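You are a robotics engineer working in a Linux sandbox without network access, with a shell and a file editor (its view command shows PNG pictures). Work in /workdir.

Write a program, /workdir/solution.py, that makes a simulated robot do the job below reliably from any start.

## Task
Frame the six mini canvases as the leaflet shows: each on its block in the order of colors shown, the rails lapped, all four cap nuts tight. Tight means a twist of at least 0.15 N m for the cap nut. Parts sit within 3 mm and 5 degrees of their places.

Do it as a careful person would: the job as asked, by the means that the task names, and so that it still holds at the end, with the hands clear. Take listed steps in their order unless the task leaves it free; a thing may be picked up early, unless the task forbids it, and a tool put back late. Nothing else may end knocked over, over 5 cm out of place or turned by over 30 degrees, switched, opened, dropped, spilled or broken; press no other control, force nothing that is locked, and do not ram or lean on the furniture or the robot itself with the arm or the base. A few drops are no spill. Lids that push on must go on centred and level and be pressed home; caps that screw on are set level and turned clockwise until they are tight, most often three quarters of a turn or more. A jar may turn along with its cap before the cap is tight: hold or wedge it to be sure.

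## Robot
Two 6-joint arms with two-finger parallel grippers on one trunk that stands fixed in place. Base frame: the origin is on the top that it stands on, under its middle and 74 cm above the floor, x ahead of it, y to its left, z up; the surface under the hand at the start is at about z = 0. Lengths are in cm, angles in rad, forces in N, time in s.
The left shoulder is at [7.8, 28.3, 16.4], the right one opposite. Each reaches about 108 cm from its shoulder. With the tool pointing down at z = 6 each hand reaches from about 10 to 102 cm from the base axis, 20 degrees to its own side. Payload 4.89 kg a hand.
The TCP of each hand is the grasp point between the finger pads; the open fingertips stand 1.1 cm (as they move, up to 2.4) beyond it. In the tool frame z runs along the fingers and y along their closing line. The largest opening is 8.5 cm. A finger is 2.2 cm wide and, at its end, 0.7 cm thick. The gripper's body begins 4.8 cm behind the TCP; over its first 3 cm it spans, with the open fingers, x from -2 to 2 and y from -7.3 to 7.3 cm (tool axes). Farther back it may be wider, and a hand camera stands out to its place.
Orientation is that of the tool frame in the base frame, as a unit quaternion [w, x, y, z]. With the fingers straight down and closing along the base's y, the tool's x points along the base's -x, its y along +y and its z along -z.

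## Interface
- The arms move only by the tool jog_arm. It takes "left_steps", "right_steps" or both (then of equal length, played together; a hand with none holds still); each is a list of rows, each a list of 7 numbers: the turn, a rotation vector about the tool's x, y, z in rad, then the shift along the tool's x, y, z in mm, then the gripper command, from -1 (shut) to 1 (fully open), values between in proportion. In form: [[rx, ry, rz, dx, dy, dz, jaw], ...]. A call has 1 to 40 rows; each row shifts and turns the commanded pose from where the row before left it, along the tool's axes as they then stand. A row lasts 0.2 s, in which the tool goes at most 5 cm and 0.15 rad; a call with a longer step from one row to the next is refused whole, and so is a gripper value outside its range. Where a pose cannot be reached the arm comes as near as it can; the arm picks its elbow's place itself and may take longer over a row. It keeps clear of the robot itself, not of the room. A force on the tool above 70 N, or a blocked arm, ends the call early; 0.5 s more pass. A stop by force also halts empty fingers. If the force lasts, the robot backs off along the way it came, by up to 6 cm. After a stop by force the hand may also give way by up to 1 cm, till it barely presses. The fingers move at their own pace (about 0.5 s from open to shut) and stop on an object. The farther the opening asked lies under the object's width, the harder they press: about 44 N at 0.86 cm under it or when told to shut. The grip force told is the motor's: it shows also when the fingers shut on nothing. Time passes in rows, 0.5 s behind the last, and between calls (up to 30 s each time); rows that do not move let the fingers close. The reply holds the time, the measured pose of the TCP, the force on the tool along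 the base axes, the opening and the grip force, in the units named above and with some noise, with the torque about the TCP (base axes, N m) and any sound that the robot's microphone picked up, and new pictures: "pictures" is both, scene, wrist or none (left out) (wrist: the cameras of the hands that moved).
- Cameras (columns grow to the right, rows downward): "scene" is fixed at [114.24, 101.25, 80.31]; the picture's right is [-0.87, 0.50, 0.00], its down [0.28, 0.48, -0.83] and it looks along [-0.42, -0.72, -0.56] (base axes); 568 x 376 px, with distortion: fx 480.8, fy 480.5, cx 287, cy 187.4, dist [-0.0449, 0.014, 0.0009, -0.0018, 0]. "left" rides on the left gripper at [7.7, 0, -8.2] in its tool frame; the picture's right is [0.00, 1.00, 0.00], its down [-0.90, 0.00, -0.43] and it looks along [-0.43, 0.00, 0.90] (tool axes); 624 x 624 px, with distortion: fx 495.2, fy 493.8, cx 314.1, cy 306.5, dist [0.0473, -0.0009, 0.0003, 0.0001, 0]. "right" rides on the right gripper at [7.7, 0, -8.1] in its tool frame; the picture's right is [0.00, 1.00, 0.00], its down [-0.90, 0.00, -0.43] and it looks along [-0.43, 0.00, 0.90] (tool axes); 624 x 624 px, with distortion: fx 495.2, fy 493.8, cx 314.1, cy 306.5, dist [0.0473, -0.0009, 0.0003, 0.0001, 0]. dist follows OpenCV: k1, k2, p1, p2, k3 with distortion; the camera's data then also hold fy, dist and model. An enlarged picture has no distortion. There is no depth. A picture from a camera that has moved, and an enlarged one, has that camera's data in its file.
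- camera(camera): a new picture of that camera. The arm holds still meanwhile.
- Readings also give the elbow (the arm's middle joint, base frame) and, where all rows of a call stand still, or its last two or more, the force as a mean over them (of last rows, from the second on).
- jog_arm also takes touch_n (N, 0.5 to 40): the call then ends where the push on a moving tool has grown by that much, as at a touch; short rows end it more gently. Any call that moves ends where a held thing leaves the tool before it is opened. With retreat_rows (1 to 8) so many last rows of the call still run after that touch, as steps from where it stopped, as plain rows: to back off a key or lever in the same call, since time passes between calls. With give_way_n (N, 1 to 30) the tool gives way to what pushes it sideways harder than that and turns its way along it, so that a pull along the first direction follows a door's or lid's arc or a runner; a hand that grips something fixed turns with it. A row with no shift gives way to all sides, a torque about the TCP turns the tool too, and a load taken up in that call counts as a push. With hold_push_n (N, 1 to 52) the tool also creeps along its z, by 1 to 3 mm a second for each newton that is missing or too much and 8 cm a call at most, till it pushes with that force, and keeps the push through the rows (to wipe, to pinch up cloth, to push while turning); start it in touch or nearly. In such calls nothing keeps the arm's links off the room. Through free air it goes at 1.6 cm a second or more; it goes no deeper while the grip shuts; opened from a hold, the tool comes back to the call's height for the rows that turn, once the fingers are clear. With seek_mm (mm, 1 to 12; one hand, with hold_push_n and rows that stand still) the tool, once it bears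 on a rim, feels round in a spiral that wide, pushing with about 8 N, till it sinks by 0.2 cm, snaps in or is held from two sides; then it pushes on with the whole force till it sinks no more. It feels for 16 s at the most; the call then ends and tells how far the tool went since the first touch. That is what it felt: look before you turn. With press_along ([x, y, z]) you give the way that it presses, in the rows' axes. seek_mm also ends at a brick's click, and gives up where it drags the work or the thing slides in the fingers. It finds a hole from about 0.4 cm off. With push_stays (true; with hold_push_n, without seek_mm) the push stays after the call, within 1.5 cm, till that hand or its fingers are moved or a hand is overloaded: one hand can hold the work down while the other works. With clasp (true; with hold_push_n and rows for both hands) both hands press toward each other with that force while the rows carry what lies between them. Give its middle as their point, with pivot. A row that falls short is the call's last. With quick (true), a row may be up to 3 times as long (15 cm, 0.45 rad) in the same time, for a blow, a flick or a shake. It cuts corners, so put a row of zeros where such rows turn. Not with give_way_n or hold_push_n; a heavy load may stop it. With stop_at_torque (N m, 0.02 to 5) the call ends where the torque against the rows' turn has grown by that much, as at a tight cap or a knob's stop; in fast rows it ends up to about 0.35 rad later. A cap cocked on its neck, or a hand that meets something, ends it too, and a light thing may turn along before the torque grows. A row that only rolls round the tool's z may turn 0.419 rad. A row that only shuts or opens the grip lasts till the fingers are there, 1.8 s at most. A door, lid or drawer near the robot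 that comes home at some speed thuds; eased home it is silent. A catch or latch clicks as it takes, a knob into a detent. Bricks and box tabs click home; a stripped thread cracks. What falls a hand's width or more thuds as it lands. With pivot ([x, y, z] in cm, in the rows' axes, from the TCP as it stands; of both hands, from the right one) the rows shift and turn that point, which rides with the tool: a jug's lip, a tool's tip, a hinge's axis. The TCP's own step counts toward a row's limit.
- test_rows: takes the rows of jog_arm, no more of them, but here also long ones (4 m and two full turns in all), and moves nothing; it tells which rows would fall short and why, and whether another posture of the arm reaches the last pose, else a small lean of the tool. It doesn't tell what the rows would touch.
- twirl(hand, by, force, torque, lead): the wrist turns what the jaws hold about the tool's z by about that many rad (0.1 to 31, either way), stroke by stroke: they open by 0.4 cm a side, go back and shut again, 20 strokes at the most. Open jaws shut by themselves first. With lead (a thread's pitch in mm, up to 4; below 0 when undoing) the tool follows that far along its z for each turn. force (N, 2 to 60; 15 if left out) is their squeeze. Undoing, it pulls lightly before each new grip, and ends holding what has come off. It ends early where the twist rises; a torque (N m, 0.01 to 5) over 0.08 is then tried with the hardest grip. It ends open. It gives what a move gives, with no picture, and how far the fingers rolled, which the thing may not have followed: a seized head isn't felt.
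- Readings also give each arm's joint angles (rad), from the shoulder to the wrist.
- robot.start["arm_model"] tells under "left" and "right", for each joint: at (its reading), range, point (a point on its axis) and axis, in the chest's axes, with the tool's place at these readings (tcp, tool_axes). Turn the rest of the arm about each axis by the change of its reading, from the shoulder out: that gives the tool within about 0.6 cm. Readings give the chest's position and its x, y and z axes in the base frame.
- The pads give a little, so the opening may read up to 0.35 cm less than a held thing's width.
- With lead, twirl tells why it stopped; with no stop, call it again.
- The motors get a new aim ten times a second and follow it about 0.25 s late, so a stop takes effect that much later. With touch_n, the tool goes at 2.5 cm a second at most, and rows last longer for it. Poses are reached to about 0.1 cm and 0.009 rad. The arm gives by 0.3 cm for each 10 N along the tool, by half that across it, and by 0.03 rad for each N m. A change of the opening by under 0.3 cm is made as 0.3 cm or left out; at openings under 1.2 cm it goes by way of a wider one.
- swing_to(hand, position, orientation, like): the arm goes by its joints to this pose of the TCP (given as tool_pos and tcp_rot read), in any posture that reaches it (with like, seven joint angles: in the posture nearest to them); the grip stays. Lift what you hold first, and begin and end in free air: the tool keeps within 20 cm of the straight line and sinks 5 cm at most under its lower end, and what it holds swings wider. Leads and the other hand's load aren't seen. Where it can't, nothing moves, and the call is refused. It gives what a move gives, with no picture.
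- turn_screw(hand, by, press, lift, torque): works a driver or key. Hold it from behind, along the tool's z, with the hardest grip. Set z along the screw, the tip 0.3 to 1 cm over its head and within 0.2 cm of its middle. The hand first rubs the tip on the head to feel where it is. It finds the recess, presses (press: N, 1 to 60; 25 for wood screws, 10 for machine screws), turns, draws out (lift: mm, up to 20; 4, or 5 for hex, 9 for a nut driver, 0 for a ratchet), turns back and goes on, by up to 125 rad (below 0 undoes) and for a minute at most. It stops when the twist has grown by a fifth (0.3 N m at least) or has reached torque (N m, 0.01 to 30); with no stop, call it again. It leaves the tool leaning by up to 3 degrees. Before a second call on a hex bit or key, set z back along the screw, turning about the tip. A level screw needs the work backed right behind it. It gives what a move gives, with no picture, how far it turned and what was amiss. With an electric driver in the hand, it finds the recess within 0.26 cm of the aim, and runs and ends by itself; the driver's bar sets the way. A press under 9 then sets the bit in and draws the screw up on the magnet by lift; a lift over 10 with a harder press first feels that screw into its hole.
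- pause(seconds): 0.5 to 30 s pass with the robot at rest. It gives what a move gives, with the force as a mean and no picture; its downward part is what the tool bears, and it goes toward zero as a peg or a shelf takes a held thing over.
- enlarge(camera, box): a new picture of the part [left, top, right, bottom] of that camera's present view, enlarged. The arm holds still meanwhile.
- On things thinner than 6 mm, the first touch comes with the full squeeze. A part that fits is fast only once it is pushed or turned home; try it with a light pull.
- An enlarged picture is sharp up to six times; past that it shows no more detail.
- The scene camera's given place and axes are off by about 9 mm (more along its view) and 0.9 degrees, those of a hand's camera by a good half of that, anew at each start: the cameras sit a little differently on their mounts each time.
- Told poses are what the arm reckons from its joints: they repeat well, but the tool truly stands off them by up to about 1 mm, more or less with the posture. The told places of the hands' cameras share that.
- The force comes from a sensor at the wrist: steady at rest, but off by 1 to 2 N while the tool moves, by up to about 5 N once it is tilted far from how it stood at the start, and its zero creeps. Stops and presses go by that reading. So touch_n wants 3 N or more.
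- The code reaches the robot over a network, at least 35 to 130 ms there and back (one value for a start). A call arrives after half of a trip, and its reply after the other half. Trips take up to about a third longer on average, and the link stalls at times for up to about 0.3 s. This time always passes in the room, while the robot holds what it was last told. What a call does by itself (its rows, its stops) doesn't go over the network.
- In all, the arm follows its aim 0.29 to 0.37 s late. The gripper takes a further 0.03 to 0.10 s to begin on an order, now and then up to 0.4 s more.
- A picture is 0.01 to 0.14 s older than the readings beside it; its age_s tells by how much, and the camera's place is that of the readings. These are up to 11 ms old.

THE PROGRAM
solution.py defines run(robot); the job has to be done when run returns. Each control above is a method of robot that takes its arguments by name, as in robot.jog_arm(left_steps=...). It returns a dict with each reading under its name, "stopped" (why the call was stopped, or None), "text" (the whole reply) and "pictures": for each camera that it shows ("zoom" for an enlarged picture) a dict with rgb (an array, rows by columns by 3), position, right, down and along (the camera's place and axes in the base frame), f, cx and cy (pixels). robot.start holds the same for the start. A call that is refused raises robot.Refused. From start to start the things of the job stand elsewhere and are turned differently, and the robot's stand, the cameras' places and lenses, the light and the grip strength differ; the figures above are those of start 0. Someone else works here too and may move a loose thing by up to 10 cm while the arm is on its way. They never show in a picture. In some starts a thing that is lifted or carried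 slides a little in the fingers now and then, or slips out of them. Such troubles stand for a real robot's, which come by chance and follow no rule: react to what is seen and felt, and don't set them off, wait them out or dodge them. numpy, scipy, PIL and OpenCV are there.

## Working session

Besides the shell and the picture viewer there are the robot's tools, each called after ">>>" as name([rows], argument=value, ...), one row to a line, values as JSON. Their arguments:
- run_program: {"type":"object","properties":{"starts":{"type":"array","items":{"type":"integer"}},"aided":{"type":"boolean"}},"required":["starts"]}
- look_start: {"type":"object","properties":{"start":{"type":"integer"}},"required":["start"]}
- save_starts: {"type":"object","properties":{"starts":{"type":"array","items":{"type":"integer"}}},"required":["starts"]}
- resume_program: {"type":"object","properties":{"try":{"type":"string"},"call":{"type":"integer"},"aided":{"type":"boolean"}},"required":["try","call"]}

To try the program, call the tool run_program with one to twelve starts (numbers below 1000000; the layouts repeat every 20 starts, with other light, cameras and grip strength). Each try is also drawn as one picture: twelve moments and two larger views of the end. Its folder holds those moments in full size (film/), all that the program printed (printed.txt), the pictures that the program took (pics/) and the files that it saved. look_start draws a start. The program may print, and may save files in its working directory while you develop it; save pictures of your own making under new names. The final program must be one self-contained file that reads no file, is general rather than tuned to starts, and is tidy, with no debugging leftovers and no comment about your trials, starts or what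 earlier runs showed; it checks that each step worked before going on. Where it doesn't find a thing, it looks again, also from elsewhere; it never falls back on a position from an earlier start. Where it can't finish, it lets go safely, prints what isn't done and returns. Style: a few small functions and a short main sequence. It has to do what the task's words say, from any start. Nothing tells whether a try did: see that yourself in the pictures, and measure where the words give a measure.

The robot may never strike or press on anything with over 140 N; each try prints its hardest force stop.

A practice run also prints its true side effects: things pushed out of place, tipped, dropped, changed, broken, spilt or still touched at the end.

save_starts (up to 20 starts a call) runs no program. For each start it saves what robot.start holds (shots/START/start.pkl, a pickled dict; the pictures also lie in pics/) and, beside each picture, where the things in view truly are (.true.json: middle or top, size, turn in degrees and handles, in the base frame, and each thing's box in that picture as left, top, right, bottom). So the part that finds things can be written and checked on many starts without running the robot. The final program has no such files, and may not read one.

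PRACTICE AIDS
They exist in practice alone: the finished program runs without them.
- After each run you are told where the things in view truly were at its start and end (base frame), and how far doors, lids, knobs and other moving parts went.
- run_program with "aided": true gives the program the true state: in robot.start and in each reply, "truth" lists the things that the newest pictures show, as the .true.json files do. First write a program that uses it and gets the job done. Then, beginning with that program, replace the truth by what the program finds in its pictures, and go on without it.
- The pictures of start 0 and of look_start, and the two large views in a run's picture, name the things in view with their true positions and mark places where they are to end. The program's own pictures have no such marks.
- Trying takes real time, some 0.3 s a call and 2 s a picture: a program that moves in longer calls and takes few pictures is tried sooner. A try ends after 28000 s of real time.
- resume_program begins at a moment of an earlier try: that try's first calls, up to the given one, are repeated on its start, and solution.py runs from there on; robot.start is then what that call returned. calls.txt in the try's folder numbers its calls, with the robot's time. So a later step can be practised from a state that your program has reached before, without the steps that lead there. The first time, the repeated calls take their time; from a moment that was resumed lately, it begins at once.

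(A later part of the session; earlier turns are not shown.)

```bash
cd /workdir && cat src/a_geometry.py src/b_vision.py
```

```text
"""Assemble the floater frame: six canvases, four lapped rails and four cap nuts.

Lengths are in cm, angles in rad. A pose is a 4 x 4 matrix in the base frame.
"""
from dataclasses import dataclass, replace
from itertools import product

import cv2
import numpy as np
from scipy import ndimage
from scipy.optimize import least_squares, linear_sum_assignment
from scipy.spatial.transform import Rotation

PI = np.pi
inv = np.linalg.inv


# ---------------------------------------------------------------- geometry

def shift(x=0.0, y=0.0, z=0.0):
    T = np.eye(4)
    T[:3, 3] = x, y, z
    return T


def turn(x=0.0, y=0.0, z=0.0):
    T = np.eye(4)
    T[:3, :3] = Rotation.from_rotvec([x, y, z]).as_matrix()
    return T


def flat(x, y, z, yaw=0.0):
    return shift(x, y, z) @ turn(z=yaw)


DOWN = turn(y=PI)
CORNERS = np.array(list(product((-1, 1), repeat=3)))


def carry(T, points):
    return np.asarray(points, float) @ T[:3, :3].T + T[:3, 3]


def rotvec(T):
    return Rotation.from_matrix(T[..., :3, :3]).as_rotvec()


def unit(vectors):
    return vectors / (np.linalg.norm(vectors, axis=-1, keepdims=True) + 1e-12)


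def heading(T):
    return np.arctan2(T[1, 0], T[0, 0])


def lean(T):
    """The angle between a pose's z axis and the vertical."""
    return np.arccos(np.clip(T[2, 2], -1, 1))


def gap(A, B):
    return np.linalg.norm(A[:3, 3] - B[:3, 3])


def nudged(T, step, axes=np.eye(3)):
    """T shifted by step[:3] and turned about its origin by step[3:], both along these axes."""
    out = turn(*axes @ step[3:]) @ T
    out[:3, 3] = T[:3, 3] + axes @ step[:3]
    return out


def rectangle(length, width, z, x=0.0, y=0.0):
    return np.array([[-1, -1, 0], [1, -1, 0], [1, 1, 0], [-1, 1, 0]]) * [length / 2, width / 2, 0] + [x, y, z]


def circle(radius, z, x=0.0, y=0.0, corners=20):
    angle = np.arange(corners) * 2 * PI / corners
    return np.c_[x + radius * np.cos(angle), y + radius * np.sin(angle), np.full(corners, z)]


def distance_to_boxes(points, boxes):
    """Signed distance of each point to the nearest of the boxes, given as (pose, half sizes)."""
    poses, halves = np.array([b[0] for b in boxes]), np.array([b[1] for b in boxes])
    out = np.abs((points[None] - poses[:, None, :3, 3]) @ poses[:, :3, :3]) - halves[:, None]
    return (np.linalg.norm(np.maximum(out, 0), axis=2) + np.minimum(out.max(2), 0)).min(0)


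def corners_of(boxes):
    return np.concatenate([carry(pose, CORNERS * half) for pose, half in boxes])


def hidden(points, eye, boxes):
    """Whether one of the boxes lies between each point and the eye."""
    out = np.zeros(len(points), bool)
    for pose, half in boxes:
        back = inv(pose)
        start = carry(back, points)
        way = carry(back, eye) - start + 1e-9
        a, b = (-np.array(half) - start) / way, (half - start) / way
        out |= np.maximum(np.minimum(a, b).max(1), 0) < np.minimum(np.maximum(a, b).min(1), 1)
    return out


# ---------------------------------------------------------------- the kit's shapes

def edges_of(*rings):
    """Edges (start, end, the two faces' normals) of the solid that these stacked polygons span."""
    rings = np.array(rings, float)
    ahead = np.roll(rings, -1, 1)
    sides = np.cross(ahead[:-1] - rings[:-1], rings[1:] - rings[:-1])
    cap = np.cross(rings[0], ahead[0]).sum(0) * np.ones_like(rings[:1])
    faces = np.concatenate([-cap, sides, cap])
    faces /= np.linalg.norm(faces, axis=2, keepdims=True)
    around = np.stack([rings, ahead, faces[:-1], faces[1:]], 2)
    along = np.stack([rings[:-1], rings[1:], faces[1:-1], np.roll(faces[1:-1], 1, 1)], 2)
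    return np.concatenate([around.reshape(-1, 4, 3), along.reshape(-1, 4, 3)])


def marking(ring, facing):
    """The edges of a hole or a line drawn on a face that looks up (1) or down (-1)."""
    normal = np.tile([0.0, 0.0, facing], (len(ring), 1))
    return np.stack([ring, np.roll(ring, -1, 0), normal, normal], 1)


class Shape:
    """Points along a solid's edges, for finding it in pictures, and boxes that fill it."""

    def __init__(self, edges, boxes, size, rounding=0.0):
        edges = np.concatenate(edges)
        lengths = np.linalg.norm(edges[:, 1] - edges[:, 0], axis=1)
        counts = np.maximum(1, np.round(5 * np.sqrt(lengths) - 1)).astype(int)
        share = np.concatenate([(np.arange(n) + 0.5) / n for n in counts])[:, None]
        start, end, self.face_a, self.face_b = np.repeat(edges, counts, 0).transpose(1, 0, 2)
        self.points = start + share * (end - start)
        self.tangents = (end - start) / np.repeat(lengths, counts)[:, None]
        bend = (self.face_a * self.face_b).sum(1)
        self.crease = (bend < 0.85) | (bend > 0.9999)
        self.rounding = rounding
        self.cores = self.points - rounding * (self.face_a + self.face_b) / (1 + bend)[:, None]
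        self.boxes = [(shift(*middle), np.array(sides) / 2) for middle, sides in boxes]
        self.size = np.array(size)

    def boxes_at(self, pose, grown=0.0):
        return [(pose @ T, half + grown) for T, half in self.boxes]


PLATE_TOP, BLOCK_TOP, STUD_TOP, TRAY_TOP = 1.4, 2.85, 4.3, 0.9
CANVAS_SEAT = 2.57
STUD_X, STUD_Y = 12.6, 10.2
BLOCKS = [(x, y) for y in (4.2, -4.2) for x in (-7.0, 0.0, 7.0)]
STUDS = list(product((-STUD_X, STUD_X), (-STUD_Y, STUD_Y)))
RAIL_WIDTH, RAIL_HEIGHT, HOLE_RADIUS = 2.2, 2.0, 0.38


def stud_edges(x, y, foot):
    return edges_of(*(circle(r, z, x, y, 12) for r, z in ((0.3, foot), (0.3, 4.1), (0.2, STUD_TOP))))


def backboard_shape():
    edges = [edges_of(rectangle(27.4, 22.6, 0), rectangle(27.4, 22.6, PLATE_TOP))]
    boxes = [((0, 0, PLATE_TOP / 2), (27.4, 22.6, PLATE_TOP))]
    for x, y in BLOCKS:
        edges.append(edges_of(rectangle(2.85, 4.85, PLATE_TOP, x, y), rectangle(2.85, 4.85, 2.57, x, y),
                              rectangle(2.46, 4.46, BLOCK_TOP, x, y)))
        boxes.append(((x, y, 2.0), (2.7, 4.7, 1.4)))
    for x, y in STUDS:
        edges.append(stud_edges(x, y, PLATE_TOP))
        boxes.append(((x, y, STUD_TOP / 2), (0.45, 0.45, STUD_TOP)))
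    return Shape(edges, boxes, (27.4, 22.6, STUD_TOP), 0.08)


def canvas_shape():
    """Its long side lies along x."""
    edges = [edges_of(rectangle(7, 5, -0.6), rectangle(7, 5, 0.6)), marking(rectangle(5, 3, -0.6), -1),
             marking(rectangle(6, 4, -0.6), -1)]
    return Shape(edges, [((0, 0, 0), (7, 5, 1.2))], (7, 5, 1.2), 0.15)


def rail_shape(hole_x, lap_side):
    """A rail along x whose laps are its lower (-1) or upper (1) half."""
    end, step, h = hole_x + RAIL_WIDTH / 2, hole_x - RAIL_WIDTH / 2, lap_side * RAIL_HEIGHT / 2
    outline = np.array([(-end, h), (end, h), (end, 0), (step, 0), (step, -h), (-step, -h), (-step, 0), (-end, 0)])
    rings = [np.insert(outline[::lap_side], 1, y, axis=1) for y in (-1.088, 1.088)]
    edges = [edges_of(*rings)]
    for x in (-hole_x, hole_x):
        edges += [marking(circle(HOLE_RADIUS, z, x), facing) for z, facing in ((h, lap_side), (0, -lap_side))]
    boxes = [((0, 0, 0), (2 * step, RAIL_WIDTH, RAIL_HEIGHT)), ((0, 0, h / 2), (2 * end, RAIL_WIDTH, abs(h)))]
    return Shape(edges, boxes, (2 * end, RAIL_WIDTH, RAIL_HEIGHT), 0.1)


def nut_shape():
    """Its thread opens downward."""
    rings = [circle(r, z) for r, z in ((0.92, -0.7), (1.0, -0.6), (1.0, 0.6), (0.92, 0.7))]
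    return Shape([edges_of(*rings), marking(circle(0.35, -0.7), -1)], [((0, 0, 0), (1.8, 1.8, 1.4))], (2.06, 2.06, 1.4))


BACKBOARD, CANVAS, NUT = backboard_shape(), canvas_shape(), nut_shape()
STUD = Shape([stud_edges(0, 0, 2.4)] * 4, [((0, 0, STUD_TOP / 2), (0.45, 0.45, STUD_TOP))], (0.6, 0.6, STUD_TOP))
LONG_RAIL, SHORT_RAIL = rail_shape(STUD_X, -1), rail_shape(STUD_Y, 1)

# The leaflet's frame lies in the middle of its sheet, with x to the reader's right and y up the page.
LEAFLET_WIDTH, LEAFLET_HEIGHT, LEAFLET_SLOPE = 42.0, 30.6, np.radians(60)
LEAFLET = Shape([marking(rectangle(LEAFLET_WIDTH, LEAFLET_HEIGHT, 0), 1)],
                [((0, 0, -0.2), (LEAFLET_WIDTH, LEAFLET_HEIGHT, 0.3))], (LEAFLET_WIDTH, LEAFLET_HEIGHT, 0.3))


@dataclass(eq=False)
class Thing:
    name: str
    shape: Shape
    pose: np.ndarray
    score: float = 0.0
    colour: np.ndarray = None

    def boxes(self, grown=0.0):
        return self.shape.boxes_at(self.pose, grown)

    def points(self):
        return carry(self.pose, self.shape.points)

    def at(self, pose, score=None):
        return replace(self, pose=pose, score=self.score if score is None else score)


def boxes_of(things, grown=0.0):
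    return [box for thing in things for box in thing.boxes(grown)]


# ---------------------------------------------------------------- the gripper's shape

CAMERA_IN_TOOL = shift(7.7, 0, -8.2) @ turn(y=-0.446) @ turn(z=PI / 2)
FULL_OPENING = 8.5


def tip_reach(opening):
    """How far the fingertips stand beyond the TCP; the fingers swing on 5.75 cm links."""
    return np.sqrt(5.75 ** 2 - (opening / 2 - 0.55) ** 2) - 3.3


def finger_boxes(opening):
    tip, boxes = tip_reach(opening), []
    for side in (-1, 1):
        for thick, wide, start, end in ((0.75, 2.2, 0, 4), (1.25, 2.0, 0.7, 4), (1.9, 2.7, 3, 6), (3.6, 4, 4.2, 9)):
            boxes.append((shift(0, side * (opening + thick) / 2, tip - (start + end) / 2),
                          np.array([wide, thick, end - start]) / 2))
    return boxes


def gripper_boxes(opening):
    """The fingers, the body and the camera."""
    return [*finger_boxes(opening), (shift(0, 0, -12), np.array([3.8, 4.5, 4.2])), (shift(7, 0, -9.5), np.array([3.2, 2.5, 2.5]))]


def placed(pose, boxes):
    return [(pose @ T, half) for T, half in boxes]


# ---------------------------------------------------------------- pictures

class Camera:
    """What is learnt about a camera: how it sits off its told place, and its colour cast."""

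    def __init__(self):
        self.offset = np.eye(4)
        self.cast = np.zeros(2)


class View:
    """A picture, with the pose of the camera and the fingers that stand in it."""

    def __init__(self, picture, camera, tool=None, opening=FULL_OPENING):
        self.camera, self.tool = camera, tool
        self.image = cv2.GaussianBlur(picture["rgb"].astype(np.float32), (0, 0), 0.7)
        self.told = shift(*picture["position"])
        self.told[:3, :3] = Rotation.from_matrix(np.c_[picture["right"], picture["down"], picture["along"]]).as_matrix()
        self.focal = np.array([picture["f"], picture.get("fy", picture["f"])])
        self.centre = np.array([picture["cx"], picture["cy"]])
        self.dist = picture.get("dist", np.zeros(5))
        self.fingers = [] if tool is None else [(tool @ T, half + 0.1) for T, half in finger_boxes(opening)]

    @property
    def pose(self):
        return self.told @ self.camera.offset

    def project(self, points, pose=None):
        local = carry(inv(self.pose if pose is None else pose), points)
        depth = np.maximum(local[..., 2], 0.1)
        x, y = local[..., 0] / depth, local[..., 1] / depth
        k1, k2, p1, p2, k3 = self.dist
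        r2 = np.minimum(x * x + y * y, 2)
        radial = 1 + r2 * (k1 + r2 * (k2 + r2 * k3))
        return np.stack([x * radial + 2 * p1 * x * y + p2 * (r2 + 2 * x * x),
                         y * radial + 2 * p2 * x * y + p1 * (r2 + 2 * y * y)], -1) * self.focal + self.centre

    def shows(self, points, boxes=()):
        pixels = self.project(points)
        inside = ((pixels > 4) & (pixels < np.array(self.image.shape[1::-1]) - 5)).all(1)
        inside[inside] = ~hidden(points[inside], self.pose[:3, 3], [*self.fingers, *boxes])
        return inside

    def sample(self, pixels):
        pixels = pixels.astype(np.float32)
        return cv2.remap(self.image, pixels[..., 0], pixels[..., 1], cv2.INTER_LINEAR, borderMode=cv2.BORDER_REPLICATE)

    def colours(self, points):
        """Warmth (yellow against blue), redness (red against green) and lightness at rows of points."""
        r, g, b = np.moveaxis(np.log(self.sample(self.project(points)) + 10), -1, 0)
        return np.stack([(r + g) / 2 - b - self.camera.cast[0], r - g - self.camera.cast[1], (r + g + b) / 3], -1)


# ---------------------------------------------------------------- fitting a shape to the edges in pictures

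PROFILE_STEP = 0.5


def visible_edges(view, shape, pose, boxes):
    """The edge points that the view shows (shape's frame), their normals in the picture, and which are outline."""
    sight = carry(inv(pose), view.pose[:3, 3]) - shape.points
    front_a, front_b = (sight * shape.face_a).sum(1) > 0, (sight * shape.face_b).sum(1) > 0
    outline = front_a != front_b
    keep = outline | (front_a & shape.crease)
    keep[keep] = view.shows(carry(pose, shape.points[keep]), [*shape.boxes_at(pose, -0.08), *boxes])
    facing, rim = unit(shape.face_a + shape.face_b)[keep], unit(np.cross(shape.tangents, sight))[keep]
    rim *= np.where((rim * facing).sum(1, keepdims=True) < 0, -1, 1)
    points = shape.cores[keep] + shape.rounding * np.where(outline[keep, None], rim, facing)
    pixels = view.project(carry(pose, points))
    along, outward = (view.project(carry(pose, points + 0.01 * way)) - pixels for way in (shape.tangents[keep], rim))
    normals = unit(along[:, ::-1] * [1, -1])
    return points, normals * np.where((normals * outward).sum(1, keepdims=True) < 0, -1, 1), outline[keep]


def edge_evidence(view, pixels, normals, outline, reach):
    """How much the picture looks like an edge (0 to 1) at each step along each normal."""
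    steps = np.arange(-reach - 8, reach + 8.1, PROFILE_STEP)
    lines = pixels[:, None] + normals[:, None] * steps[:, None]
    across = normals[:, None, ::-1] * [1, -1]
    profile = sum(view.sample(lines + k * across) for k in (-1.3, 0, 1.3)) / 3
    level = ndimage.uniform_filter1d(profile, 13, axis=1) + 20
    slope = np.linalg.norm(np.gradient(profile, PROFILE_STEP, axis=1) / level, axis=2)
    peak = ndimage.maximum_filter1d(slope, 7, axis=1) + 1e-6
    beyond = np.roll(ndimage.uniform_filter1d(slope, 7, axis=1), -10, axis=1) * outline[:, None]
    evidence = (slope / peak) ** 2 * peak ** 2 / (peak ** 2 + 0.04 ** 2 + 2 * beyond ** 2)
    return (evidence * np.where(outline, 1.0, 0.6)[:, None])[:, 16:-16]


def edge_problem(shape, pose, views, boxes, spread, axes):
    """For all visible edge points: how each moves along its normal with the pose, and the evidence there."""
    found = []
    for view in views:
        points, normals, outline = visible_edges(view, shape, pose, boxes)
        if len(points):
            pixels = view.project(carry(pose, points))
            moves = [view.project(carry(nudged(pose, 1e-3 * way, axes), points)) - pixels for way in np.eye(6)]
            found.append((view, pixels, normals, outline, (np.array(moves) * normals).sum(2).T * 1e3))
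    if not found:
        return np.zeros((0, 6)), np.zeros((0, 1)), np.zeros(0)
    motion = np.concatenate([f[4] for f in found])
    reach = int(np.clip(2.2 * np.percentile(np.linalg.norm(motion * spread, axis=1), 90) + 3, 4, 70))
    evidence = np.concatenate([edge_evidence(*f[:4], reach) for f in found])
    return motion, evidence, np.where(np.concatenate([f[3] for f in found]), 1.0, 0.6)


def search_step(motion, evidence, spread, rng):
    """The change of pose that gathers most evidence, by ever narrower random search."""
    rows, middle = np.arange(len(motion)), evidence.shape[1] // 2
    mean, scale = np.zeros(6), np.diag(spread)
    for _ in range(6):
        trials = mean + rng.standard_normal((400, 6)) @ scale.T
        blur = 0.25 * np.median(np.linalg.norm(motion @ scale, axis=1)) / PROFILE_STEP
        soft = ndimage.gaussian_filter1d(evidence, max(blur, 1.0), axis=1)
        columns = np.clip(np.round(trials @ motion.T / PROFILE_STEP).astype(int) + middle, 0, 2 * middle)
        best = trials[np.argsort(-soft[rows, columns].sum(1))[:30]]
        mean = best[:10].mean(0)
        scale = np.linalg.cholesky(np.cov(best.T) + np.diag(0.03 * spread + 1e-6) ** 2)
    return mean


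def polish_step(motion, evidence, spread):
    """The change of pose that lays each edge point on the nearest edge in the picture."""
    steps = (np.arange(evidence.shape[1]) - evidence.shape[1] // 2) * PROFILE_STEP
    change = np.zeros(6)
    for window in np.geomspace(1.5, 0.7, 12):
        pull = evidence * np.exp(-0.5 * ((steps - (motion @ change)[:, None]) / window) ** 2)
        weight = pull.sum(1) + 1e-9
        target = pull @ steps / weight
        change = np.linalg.solve(motion.T * weight @ motion + np.diag(5 / (spread + 1e-6) ** 2),
                                 motion.T @ (weight * target))
    return change


def descend(thing, views, spread, boxes, axes, rounds, rng):
    """One search for the thing, in rounds that look this share of the spread far; a share of 0 only polishes."""
    pose = thing.pose
    for share in rounds:
        motion, evidence, worth = edge_problem(thing.shape, pose, views, boxes, spread * share, axes)
        if len(motion) < 20:
            return thing.at(pose, 0.0)
        step = search_step(motion, evidence, spread * share, rng) if share else polish_step(motion, evidence, spread)
        pose = nudged(pose, step, axes)
    columns = np.round(motion @ step / PROFILE_STEP).astype(int)[:, None] + evidence.shape[1] // 2 + np.arange(-2, 3)
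    return thing.at(pose, np.take_along_axis(evidence, np.clip(columns, 0, evidence.shape[1] - 1), 1).max(1).sum() / worth.sum())


def fit(thing, views, spread, others=(), axes=np.eye(3), tries=3):
    """The thing moved to where the views show it, searching about `spread` (x, y, z and three turns) far.

    Its score is the share of its edges that the pictures confirm.
    """
    search = (views, np.array(spread, float), boxes_of(others, 0.05), axes)
    rng = np.random.default_rng(0)
    found = descend(thing, *search, (0.15, 0, 0), rng)
    for _ in range(tries):
        found = best([found, descend(thing, *search, (1, 0.35, 0, 0), rng)])
        found = best([found, descend(found, *search, (0.4, 0, 0), rng)])
        if found.score > 0.93:
            break
    return found


def best(things):
    return max(things, key=lambda thing: thing.score, default=None)


def calibrate(camera, views, board):
    """Learn the camera's offset and colour cast from views of the bare backboard; gives the board and the misfit."""
    sightings = []
    for view in views:
        seen = fit(board, [view], (0.7, 0.7, 0.5, 0.01, 0.01, 0.03), tries=2)
        if seen.score > 0.5:
            points, normals, _ = visible_edges(view, BACKBOARD, seen.pose, [])
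            sightings.append((view, points, normals, view.project(carry(seen.pose, points))))
    if len(sightings) < max(4, len(views) - 1):
        return board, np.inf

    def misfit(x):
        pose, offset = nudged(board.pose, x[:6]), nudged(np.eye(4), x[6:])
        edges = [((view.project(carry(pose, points), view.told @ offset) - pixels) * normals).sum(1)
                 / np.sqrt(len(points)) / 0.12 for view, points, normals, pixels in sightings]
        return np.concatenate([*edges, [pose[2, 3] / 0.06], pose[2, :2] / 0.002, x[6:9] / 0.5, x[9:] / 0.015])

    result = least_squares(misfit, np.zeros(12), x_scale=[1, 1, 1, 0.03, 0.03, 0.03] * 2)
    pose, camera.offset = nudged(board.pose, result.x[:6]), nudged(np.eye(4), result.x[6:])
    bare = carry(pose, [[(x, y, PLATE_TOP) for x in (-3.5, 3.5) for y in np.linspace(-8, 8, 17)]])
    camera.cast = camera.cast + np.median([view.colours(bare)[0, :, :2] for view in views], axis=(0, 1))
    return Thing("backboard", BACKBOARD, flat(*pose[:2, 3], 0, heading(pose)), 1.0), 0.12 * np.sqrt(2 * result.cost / len(sightings))


# ---------------------------------------------------------------- finding things on the table

class Overhead:
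    """The views merged into a map of colours, as seen from above at one height."""
    CELL, CORNER, CELLS = 0.25, np.array([24.0, -60.0]), (248, 496)

    def __init__(self, views, height):
        grid = np.dstack([np.indices(self.CELLS).transpose(1, 2, 0) * self.CELL + self.CORNER, np.full(self.CELLS, height)])
        self.grid, total, count = grid, np.zeros(grid.shape, np.float32), np.zeros(self.CELLS, np.float32)
        for view in views:
            shown = view.shows(grid.reshape(-1, 3)).reshape(self.CELLS)
            total += view.colours(grid) * shown[..., None]
            count += shown
        self.known = count > 0
        self.colours = total / np.maximum(count, 1)[..., None]
        self.colours[~self.known] = np.median(self.colours[self.known], axis=0)

    def smooth(self, image, width):
        return cv2.GaussianBlur(image, (0, 0), width / self.CELL)

    def match(self, likeness, patches, yaw_step, apart, count, least):
        """The best places (x, y, yaw) for a pattern of patches (x, y, length, width, weight) on the map."""
        radius = int(max(np.hypot(abs(x) + a / 2, abs(y) + b / 2) for x, y, a, b, _ in patches) / self.CELL) + 1
        cells = np.dstack([*np.indices((2 * radius + 1,) * 2) - radius, np.zeros((2 * radius + 1,) * 2)]) * self.CELL
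        yaws, scores = np.arange(0, PI, yaw_step), []
        for yaw in yaws:
            local, kernel = carry(turn(z=-yaw), cells)[..., :2], 0
            for x, y, a, b, weight in patches:
                cover = np.clip((np.array([a, b]) / 2 - np.abs(local - [x, y])) / self.CELL + 0.5, 0, 1).prod(2)
                kernel = kernel + weight * cover / cover.sum()
            scores.append(cv2.filter2D(likeness.astype(np.float32), -1, kernel) * self.known)
        top, which, places = np.max(scores, 0), np.argmax(scores, 0), []
        while len(places) < count and top.max() > least:
            cell = np.unravel_index(top.argmax(), top.shape)
            x, y, yaw = *self.grid[cell][:2], yaws[which[cell]]
            places.append((x, y, yaw, top.max()))
            top[(np.abs(carry(inv(flat(x, y, 0, yaw)), self.grid)[..., :2]) < apart).all(2)] = 0
        return places


def surround(length, width, band, weight):
    """Patches that frame a rectangle."""
    return [(s * (length + band) / 2, 0, band, width, weight / 4) for s in (-1, 1)] + \
           [(0, s * (width + band) / 2, length, band, weight / 4) for s in (-1, 1)]


def spot_backboard(views):
    """Rough poses of the backboard, by the dark grid that stays bare between the blocks or canvases."""
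    top = Overhead(views, 2.2)
    warmth, redness, light = top.colours.transpose(2, 0, 1)
    table = np.median(top.colours[top.known], axis=0)
    dark = np.clip((table[2] + 0.2 - light) / 0.4, 0, 1) * np.clip(1.5 - np.hypot(warmth, redness) / 0.3, 0, 1)
    patches = [(x, 0, 1.6, 17, 0.2) for x in (-10.5, -3.5, 3.5, 10.5)] + [(0, 0, 22, 1.0, 0.2)]
    patches += [(x, y, 2.6, 4.6, -1 / 6) for x, y in BLOCKS]
    return [flat(x, y, 0, yaw) for x, y, yaw, _ in top.match(dark, patches, 0.05, (3, 3), 3, 0.2)]
```

```bash
cd /workdir && cat src/d_arm.py src/e_plan.py src/f_bench.py
```

```text
# ---------------------------------------------------------------- the arms

class Arm:
    """Where the links of a six-joint arm stand for given poses of its tool."""
    ROLL_LIMIT = 2.95

    def __init__(self, model, chest):
        base, shoulder, _, elbow, wrist_1, wrist_2, _ = np.add(model["point"], chest)
        across, pointing = np.array(model["axis"][1]), np.array(model["tool_axes"][2])
        self.base = base
        self.offsets = (np.array([shoulder, elbow, wrist_1, wrist_2]) - base) @ across
        self.upper, self.fore = np.linalg.norm(np.cross([elbow - shoulder, wrist_1 - elbow], across), axis=1)
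        hand = np.add(model["tcp"], chest) - wrist_2
        self.hand, self.link = hand @ pointing, np.linalg.norm(np.cross(hand, pointing))

    def wrist(self, position, pointing):
        """The wrist's centre, the direction of the elbow's axis, and that of the wrist's middle axis."""
        centre = position - self.hand * pointing
        x, y, _ = (centre - self.base).T
        pan = np.arctan2(y, x) - np.arcsin(np.clip(self.offsets[3] / np.hypot(x, y), -1, 1))
        across = np.stack([-np.sin(pan), np.cos(pan), 0 * pan], -1)
        return centre, across, unit(np.cross(pointing, across))

    def roll(self, tools):
        across = self.wrist(tools[..., :3, 3], tools[..., :3, 2])[1]
        return np.arctan2((across * tools[..., :3, 0]).sum(-1), (across * tools[..., :3, 1]).sum(-1))

    def line(self, start, end, step=4.0):
        """Poses from start to end, a row apart, that keep the last joint within its range."""
        rolls = self.roll(np.array([start, end]))
        sweep = max(np.linalg.norm(rotvec(inv(start) @ end)), abs(rolls[1] - rolls[0]))
        for count in range(int(max(gap(start, end) / step, sweep / 0.13)) + 1, 200):
            share = np.linspace(0, 1, count + 1)
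            poses = start + share[:, None, None] * (end - start)
            pointing = unit(poses[:, :3, 2])
            back = -self.wrist(poses[:, :3, 3], pointing)[2]
            roll = np.interp(share, [0, 1], rolls)[:, None]
            x = np.cos(roll) * back + np.sin(roll) * np.cross(pointing, back)
            poses[:, :3, :3] = np.stack([x, np.cross(pointing, x), pointing], -1)
            if np.linalg.norm(rotvec(inv(poses[:-1]) @ poses[1:]), axis=1).max() < 0.14:
                break
        return poses[1:]

    def clearance(self, tools, boxes):
        """For each tool pose, how far the links stay from the boxes; far below zero where it is out of reach."""
        centre, across, middle = self.wrist(tools[:, :3, 3], tools[:, :3, 2])
        wrist_2 = centre - self.link * middle
        span = wrist_2 - self.offsets[3] * across - self.base
        reach = np.linalg.norm(span, axis=1, keepdims=True)
        along = (self.upper ** 2 - self.fore ** 2 + reach ** 2) / (2 * reach)
        elbow = (along * span + np.sqrt(np.maximum(self.upper ** 2 - along ** 2, 0)) * np.cross(span, across)) / reach
        shoulder_side, elbow_side, wrist_side, _ = self.base + self.offsets[:, None, None] * across
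        palm, camera, knuckle, other_knuckle = (tools[:, :3] @ [[0, 8, 0, 0], [0, 0, 4.5, -4.5], [-11, -9, -6, -6], [1] * 4]).transpose(2, 0, 1)
        links = [(shoulder_side, shoulder_side + elbow, 5.1, 22), (elbow_side + elbow, wrist_side + span, 4.0, 12),
                 (wrist_side + span, wrist_2, 4.2, 4), (wrist_2, centre, 4.2, 4), (centre, palm, 4.2, 4),
                 (camera, camera, 3.0, 1), (knuckle, other_knuckle, 2.2, 3)]
        room = np.full(len(tools), np.inf)
        for start, end, radius, count in links:
            points = np.linspace(start, end, count)
            distance = distance_to_boxes(points.reshape(-1, 3), boxes).reshape(count, -1)
            room = np.minimum(room, distance.min(0) - radius)
        reachable = (reach[:, 0] < self.upper + self.fore - 2) & (np.abs(self.roll(tools)) < self.ROLL_LIMIT)
        return np.where(reachable, room, -99.0)


class Setback(Exception):
    """A step did not go as planned; it may be tried again."""


class Hand:
    """One arm with its gripper and its camera."""

    def __init__(self, robot, side):
        self.robot, self.side, self.camera = robot, side, Camera()
        self.arm = Arm(robot.start["arm_model"][side], robot.start["chest position"])
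        self.jaw = 1.0
        self.read(robot.start)

    def read(self, reply):
        """Take in a reply's readings; gives why the call was stopped, if it was."""
        self.pose = shift(*reply[f"{self.side}_tool_pos"])
        self.pose[:3, :3] = Rotation.from_quat(np.roll(reply[f"{self.side}_tcp_rot"], -1)).as_matrix()
        self.opening = reply[f"{self.side}_gripper_width"]
        return reply["stopped"]

    def play(self, poses, **options):
        steps = inv([self.pose, *poses[:-1]]) @ poses
        rows = np.c_[rotvec(steps), 10 * steps[:, :3, 3], np.full(len(steps), self.jaw)].tolist()
        for first in range(0, len(rows), 40):
            stopped = self.read(self.robot.jog_arm(**{f"{self.side}_steps": rows[first:first + 40]}, **options))
            if stopped:
                return stopped
        return None

    def move(self, *targets, step=4.0):
        """Go through these poses on straight lines, in free air."""
        lines = [self.arm.line(a, b, step) for a, b in zip([self.pose, *targets], targets)]
        stopped = self.play(np.concatenate(lines))
        if stopped or gap(self.pose, targets[-1]) > 1.0:
            raise Setback(f"the {self.side} hand did not get there: {stopped}")

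    def settle(self, target, points=((0, 0, 0),)):
        """Bring these points of the tool closely to where they are at the target.

        The joints ignore tiny corrections, so each approach starts from a little way off.
        """
        for _ in range(4):
            self.play([shift(0.3, 0.3, 0.6) @ target @ turn(0.015, 0.015, 0.03), target, target, target])
            if np.abs(carry(self.pose, points) - carry(target, points))[:, :2].max() < 0.04:
                return

    def feel(self, target, force=4.0):
        """Go slowly toward a pose; tells whether something was touched on the way."""
        return self.play(self.arm.line(self.pose, target, 0.4), touch_n=force) is not None

    def open_to(self, opening):
        self.jaw = float(np.clip(2 * opening / FULL_OPENING - 1, -1, 1))
        self.play([self.pose])

    def look(self):
        return View(self.robot.camera(camera=self.side)["pictures"][self.side], self.camera, self.pose, self.opening)


# ---------------------------------------------------------------- choosing how to hold a part

@dataclass(frozen=True)
class Handling:
    """How one kind of part is held and set in."""
    spins: int  # ways to turn the grip about the part's upright axis
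    twins: int  # turns about that axis that leave the part as it was
    offsets: tuple  # where the grip may lie from the part's middle, toward the camera
    tips: float  # how far the fingertips stay above the part's underside
    entry: float  # how high over its seat the part first meets the frame
    sight: tuple  # where the tool waits, from its final pose, to see both the part and its seat


# A rail is held near one end, so that the camera sees that end and its stud.
HANDLING = {CANVAS: Handling(4, 2, (0, -1.3, 1.3), 0.3, 0.9, (-5, 0, -4.6)),
            LONG_RAIL: Handling(2, 2, (STUD_X - 6, STUD_X - 4.5), 1.0, 2.9, (0, 3.5, -4.6)),
            SHORT_RAIL: Handling(2, 2, (STUD_Y - 6, STUD_Y - 4.5), 1.0, 1.9, (0, 3.5, -4.6)),
            NUT: Handling(24, 24, (0,), 0.3, 0.9, (-3, 0, -3.4))}
HOVER = 6.0
LEAFLET_ROOM = 0.8


@dataclass
class Grip:
    """A way to take a part: by which hand, with the tool at `hold` in the part's frame."""
    hand: Hand
    part: Thing
    hold: np.ndarray
    width: float
    opening: float
    cost: float

    @property
    def tool(self):
        return self.part.pose @ self.hold


def room(boxes, things):
    """How far the boxes stay from the things, up to 1 cm."""
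    corners = corners_of(boxes)
    points = np.concatenate([thing.points() for thing in things])
    points = points[((points > corners.min(0) - 1) & (points < corners.max(0) + 1)).all(1)]
    return min(distance_to_boxes(points, boxes).min(initial=1.0), distance_to_boxes(corners, boxes_of(things)).min())


def holds(part):
    """Tool poses in the part's frame that put the pads flat on it, with its width there and a cost."""
    shape, handling = part.shape, HANDLING[part.shape]
    faces = [turn(x=k * PI / 2) for k in range(4 if shape in (LONG_RAIL, SHORT_RAIL) else 1)]
    floor = part.points()[:, 2].min()
    for face, spin, tilt in product(faces, range(handling.spins), range(-8 if shape is NUT else -1, 8 if shape is NUT else 2)):
        hold = face @ turn(z=2 * PI * spin / handling.spins) @ turn(y=PI + tilt * PI / 8)
        tool = part.pose @ hold
        if tool[2, 2] > -0.68 or (shape is NUT and tilt and abs(tool[2, 1]) > 0.1):
            continue
        width = shape.size[0] if shape is NUT else np.abs(hold[:3, 1]) @ shape.size
        axis = np.abs(hold[:3, 2]).argmax()
        square = abs(hold[axis, 2])
        bite = (shape.size[axis] / 2 - handling.tips - 1.1 * np.sqrt(1 - min(square, 1) ** 2)) / square
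        for offset in handling.offsets:
            grip = hold @ shift(offset, 0, min(bite, 0.45) - tip_reach(width))
            sunk = floor + 0.22 - corners_of(placed(part.pose @ grip, finger_boxes(width)))[:, 2].min()
            cost = 4 * (1 + tool[2, 2]) + 0.5 * abs(offset - handling.offsets[0]) + 0.8 * (width > 6)
            yield grip @ shift(z=max(sunk, 0) / tool[2, 2]), width, cost + 4 * max(sunk, 0)


def grips(part, hands, others, leaflet):
    """All the ways to take the part that leave room for the fingers, best first."""
    found = []
    for hold, width, cost in holds(part):
        tool = part.pose @ hold
        if corners_of(placed(tool, gripper_boxes(width)[-2:]))[:, 2].min() < TRAY_TOP + 0.5:
            continue
        for play in (1.1, 0.5):
            spare = room(placed(tool, gripper_boxes(width + play)), others)
            if spare > 0.3:
                break
        for hand in hands:
            total = cost + (play < 1) + 8 * max(0.3 - spare, 0) + reach_cost(hand, tool[None], leaflet)[0]
            if spare > -0.1 and total < 50:
                found.append(Grip(hand, part, hold, width, width + play, total))
    return sorted(found, key=lambda grip: grip.cost)


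def reach_cost(hand, tools, leaflet):
    """What speaks against these tool poses: a long reach, a wound-up wrist, the leaflet in the way."""
    clear = hand.arm.clearance(tools, leaflet.boxes())
    far = np.linalg.norm(tools[:, :3, 3] - hand.arm.base, axis=1)
    return 0.01 * far + 0.2 * np.abs(hand.arm.roll(tools)) + np.where(clear < LEAFLET_ROOM, 3 - 0.6 * clear, 0)


def best_move(options, goals_for, others, leaflet):
    """The best pair of a grip and a pose to bring the part to, or None; goals_for(grip) lists (pose, cost)."""
    moves = []
    for grip in options:
        goals = goals_for(grip)
        if goals:
            tools = np.array([goal for goal, _ in goals]) @ grip.hold
            costs = grip.cost + reach_cost(grip.hand, tools, leaflet) + [cost for _, cost in goals]
            costs += 0.15 * np.abs(grip.hand.arm.roll(tools) - grip.hand.arm.roll(grip.tool))
            moves += [(cost, grip, goal) for cost, (goal, _) in zip(costs, goals) if cost < 50]
    for _, grip, goal in sorted(moves, key=lambda move: move[0])[:400]:
        if room(placed(goal @ grip.hold, gripper_boxes(grip.width + 0.5)), others) > -0.1:
            return grip, goal
    return None


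def seat_goals(grip, seat):
    """The part's poses in its seat, if this grip can bring it there."""
    shape = grip.part.shape
    if grip.hold[2, 2] > (-0.99 if shape is NUT else -0.9):
        return []
    twins = HANDLING[shape].twins
    return [(seat @ turn(z=2 * PI * k / twins), 0.0) for k in range(twins)]


# ---------------------------------------------------------------- the work bench

class Unfinished(Exception):
    """The job cannot be carried on."""


ON_TABLE = (0.5, 0.5, 0.1, 0.003, 0.003, 0.02)
LOOSE = (0.5, 0.5, 0.3, 0.08, 0.08, 0.08)
IN_HAND = (0.5, 0.1, 0.3, 0.01, 0.08, 0.015)
SURE = 0.5


def aimed(point, distance, yaw=0.0, pitch=0.0):
    """The tool pose whose camera looks at the point from this far."""
    facing = turn(z=yaw) @ DOWN @ turn(y=pitch)
    return shift(*point) @ facing @ shift(*-carry(CAMERA_IN_TOOL, [0, 0, distance]))


class Bench:
    """The two hands, and all that is known of the things on the table."""

    def __init__(self, robot):
        self.robot = robot
        self.right, self.left = self.hands = Hand(robot, "right"), Hand(robot, "left")
        self.board = self.leaflet = None
        self.loose, self.seated = [], []

    def fixed(self):
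        """The backboard and what sits on it."""
        return [self.board, *(part.at(self.board.pose @ part.pose) for part in self.seated)]

    def others(self, part):
        return [*self.fixed(), *(other for other in self.loose if other is not part)]

    def park(self, hand):
        rest = flat(42, np.sign(hand.arm.base[1]) * 42, 32) @ DOWN
        if gap(hand.pose, rest) > 1:
            hand.move(shift(z=max(14 - hand.pose[2, 3], 0)) @ hand.pose, rest)

    def travel(self, hand, target):
        """Bring a hand to a pose above the work, with the other hand out of the way."""
        self.park(self.left if hand is self.right else self.right)
        hand.move(target)

    def look(self, hand, pose):
        self.travel(hand, pose)
        return hand.look()

    def calibrate(self, hand):
        middle = self.board.pose[:3, 3] + [0, 0, 2]
        poses = [aimed(middle + [dx, dy, 0], distance, yaw) for dx, dy, distance, yaw in
                 ((-2, -7, 32, 0), (0, 0, 21, -1.4), (0, 0, 30, -1.4), (-2, 7, 32, 0), (0, 0, 30, 1.4), (0, 0, 21, 1.4))]
        self.make_room(hand, poses)
        self.board, misfit = calibrate(hand.camera, [self.look(hand, pose) for pose in poses], self.board)
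        return misfit

    def make_room(self, hand, poses):
        pass


def pick(bench, grip):
    """Take the part, after a close look at it; gives the grip as it was made."""
    hand, others = grip.hand, bench.others(grip.part)
    hand.open_to(grip.opening)
    view = bench.look(hand, grip.tool @ shift(z=-HOVER))
    part = fit(grip.part, [view], LOOSE, others)
    log('pick', part.name, hand.side, f'{part.score:.2f}', ps(part.pose), 'moved', err(part.pose, grip.part.pose), 'view', view.index, f'w {grip.width:.2f} {grip.opening:.2f}')
    if part.score < SURE:
        raise Setback(f"the {part.name} is not where it was")
    if lean(part.pose) < 0.12:
        part = fit(part.at(flat(*part.pose[:3, 3], heading(part.pose))), [view], (0.1, 0.1, 0.1, 0, 0, 0.02 * (part.shape is not NUT)), others, tries=0)
        log('  flat', f'{part.score:.2f}', ps(part.pose))
    bench.loose.remove(grip.part)
    grip = replace(grip, part=part)
    hand.settle(grip.tool @ shift(z=-2.5))
    touched = hand.feel(grip.tool)
    log('  at', touched, err(hand.pose, grip.tool))
    if touched and gap(hand.pose, grip.tool) > 0.25:
        raise Setback(f"the fingers met something beside the {part.name}")
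    hand.open_to(grip.width - 0.9)
    log('  shut', hand.opening, hand.reply[hand.side + '_gripper_force'], hand.reply[hand.side + '_wrist_force'])
    if abs(hand.opening - grip.width + 0.1) > 0.35:
        raise Setback(f"the fingers missed the {part.name}")
    grip.hold = inv(part.pose) @ hand.pose
    hand.move(shift(z=HOVER + 0.5) @ hand.pose, step=2)
    return grip


def line_up(bench, grip, seat):
    """See the held part and its seat in one picture; gives the tool's pose with the part seated."""
    hand, shape = grip.hand, grip.part.shape
    tool = bench.board.pose @ seat @ grip.hold
    inward = np.sign(tool[:3, 1] @ (bench.board.pose - tool)[:3, 3])
    level = tool[:3, :3] @ (np.array(HANDLING[shape].sight) * [1, inward, 0])
    view = bench.look(hand, shift(*level[:2], -HANDLING[shape].sight[2]) @ tool)
    held = fit(grip.part.at(hand.pose @ inv(grip.hold)), [view], IN_HAND, axes=hand.pose[:3, :3])
    board = fit(bench.board, [view], ON_TABLE, [held, *bench.fixed()[1:]])
    log('  held', f'{held.score:.2f}', err(inv(hand.pose) @ held.pose, inv(grip.hold)), ps(inv(hand.pose) @ held.pose), 'view', view.index)
    log('  board', f'{board.score:.2f}', ps(board.pose))
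    grip.hold = inv(held.pose) @ hand.pose
    bench.board = board.at(flat(*board.pose[:2, 3], 0, heading(board.pose)))
    goal = board.pose @ seat
    if shape is NUT:
        stud = fit(Thing("stud", STUD, flat(*goal[:2, 3], board.pose[2, 3])), [view], (0.15, 0.15, 0.02, 0, 0, 0), [held, *bench.fixed()[1:]])
        log('  stud', f'{stud.score:.2f}', stud.pose[:3, 3] - goal[:3, 3])
        goal[:2, 3] = stud.pose[:2, 3]
    return goal @ grip.hold


def lower(bench, grip, seat):
    hand, shape = grip.hand, grip.part.shape
    for attempt in range(3):
        tool = line_up(bench, grip, seat)
        ends = carry(inv(grip.hold), [[side * shape.size[0] / 2, 0, 0] for side in (-1, 1)])
        above = shift(z=HANDLING[shape].entry + 0.5) @ tool
        hand.move(shift(z=1) @ above)
        hand.settle(above, ends)
        log('  above', err(hand.pose, above))
        touched = hand.feel(shift(*(tool[:3, 3] - above[:3, 3] - [0, 0, 0.3])) @ hand.pose)
        log('  down', touched, err(hand.pose, tool), hand.reply[hand.side + '_wrist_force'], hand.reply[hand.side + '_ft_torque'], hand.opening)
        if shape is NUT or hand.pose[2, 3] < tool[2, 3] + 0.2:
            return tool
        hand.move(shift(z=1) @ above, step=1)
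    raise Setback(f"the {grip.part.name} does not go in")


def let_go(grip):
    hand = grip.hand
    hand.open_to(grip.width + 0.5)
    hand.move(hand.pose @ shift(z=-2), step=1)
    hand.move(shift(z=4) @ hand.pose)


def check(bench, grip, seat):
    view = grip.hand.look()
    want = bench.board.pose @ seat
    part = fit(grip.part.at(want), [view], (0.3, 0.3, 0.3, 0.04, 0.04, 0.04), bench.fixed()[1:])
    log('  check', f'{part.score:.2f}', err(part.pose, want), 'view', view.index, 't', grip.hand.reply['time'])
    bench.seated.append(part.at(seat))
```

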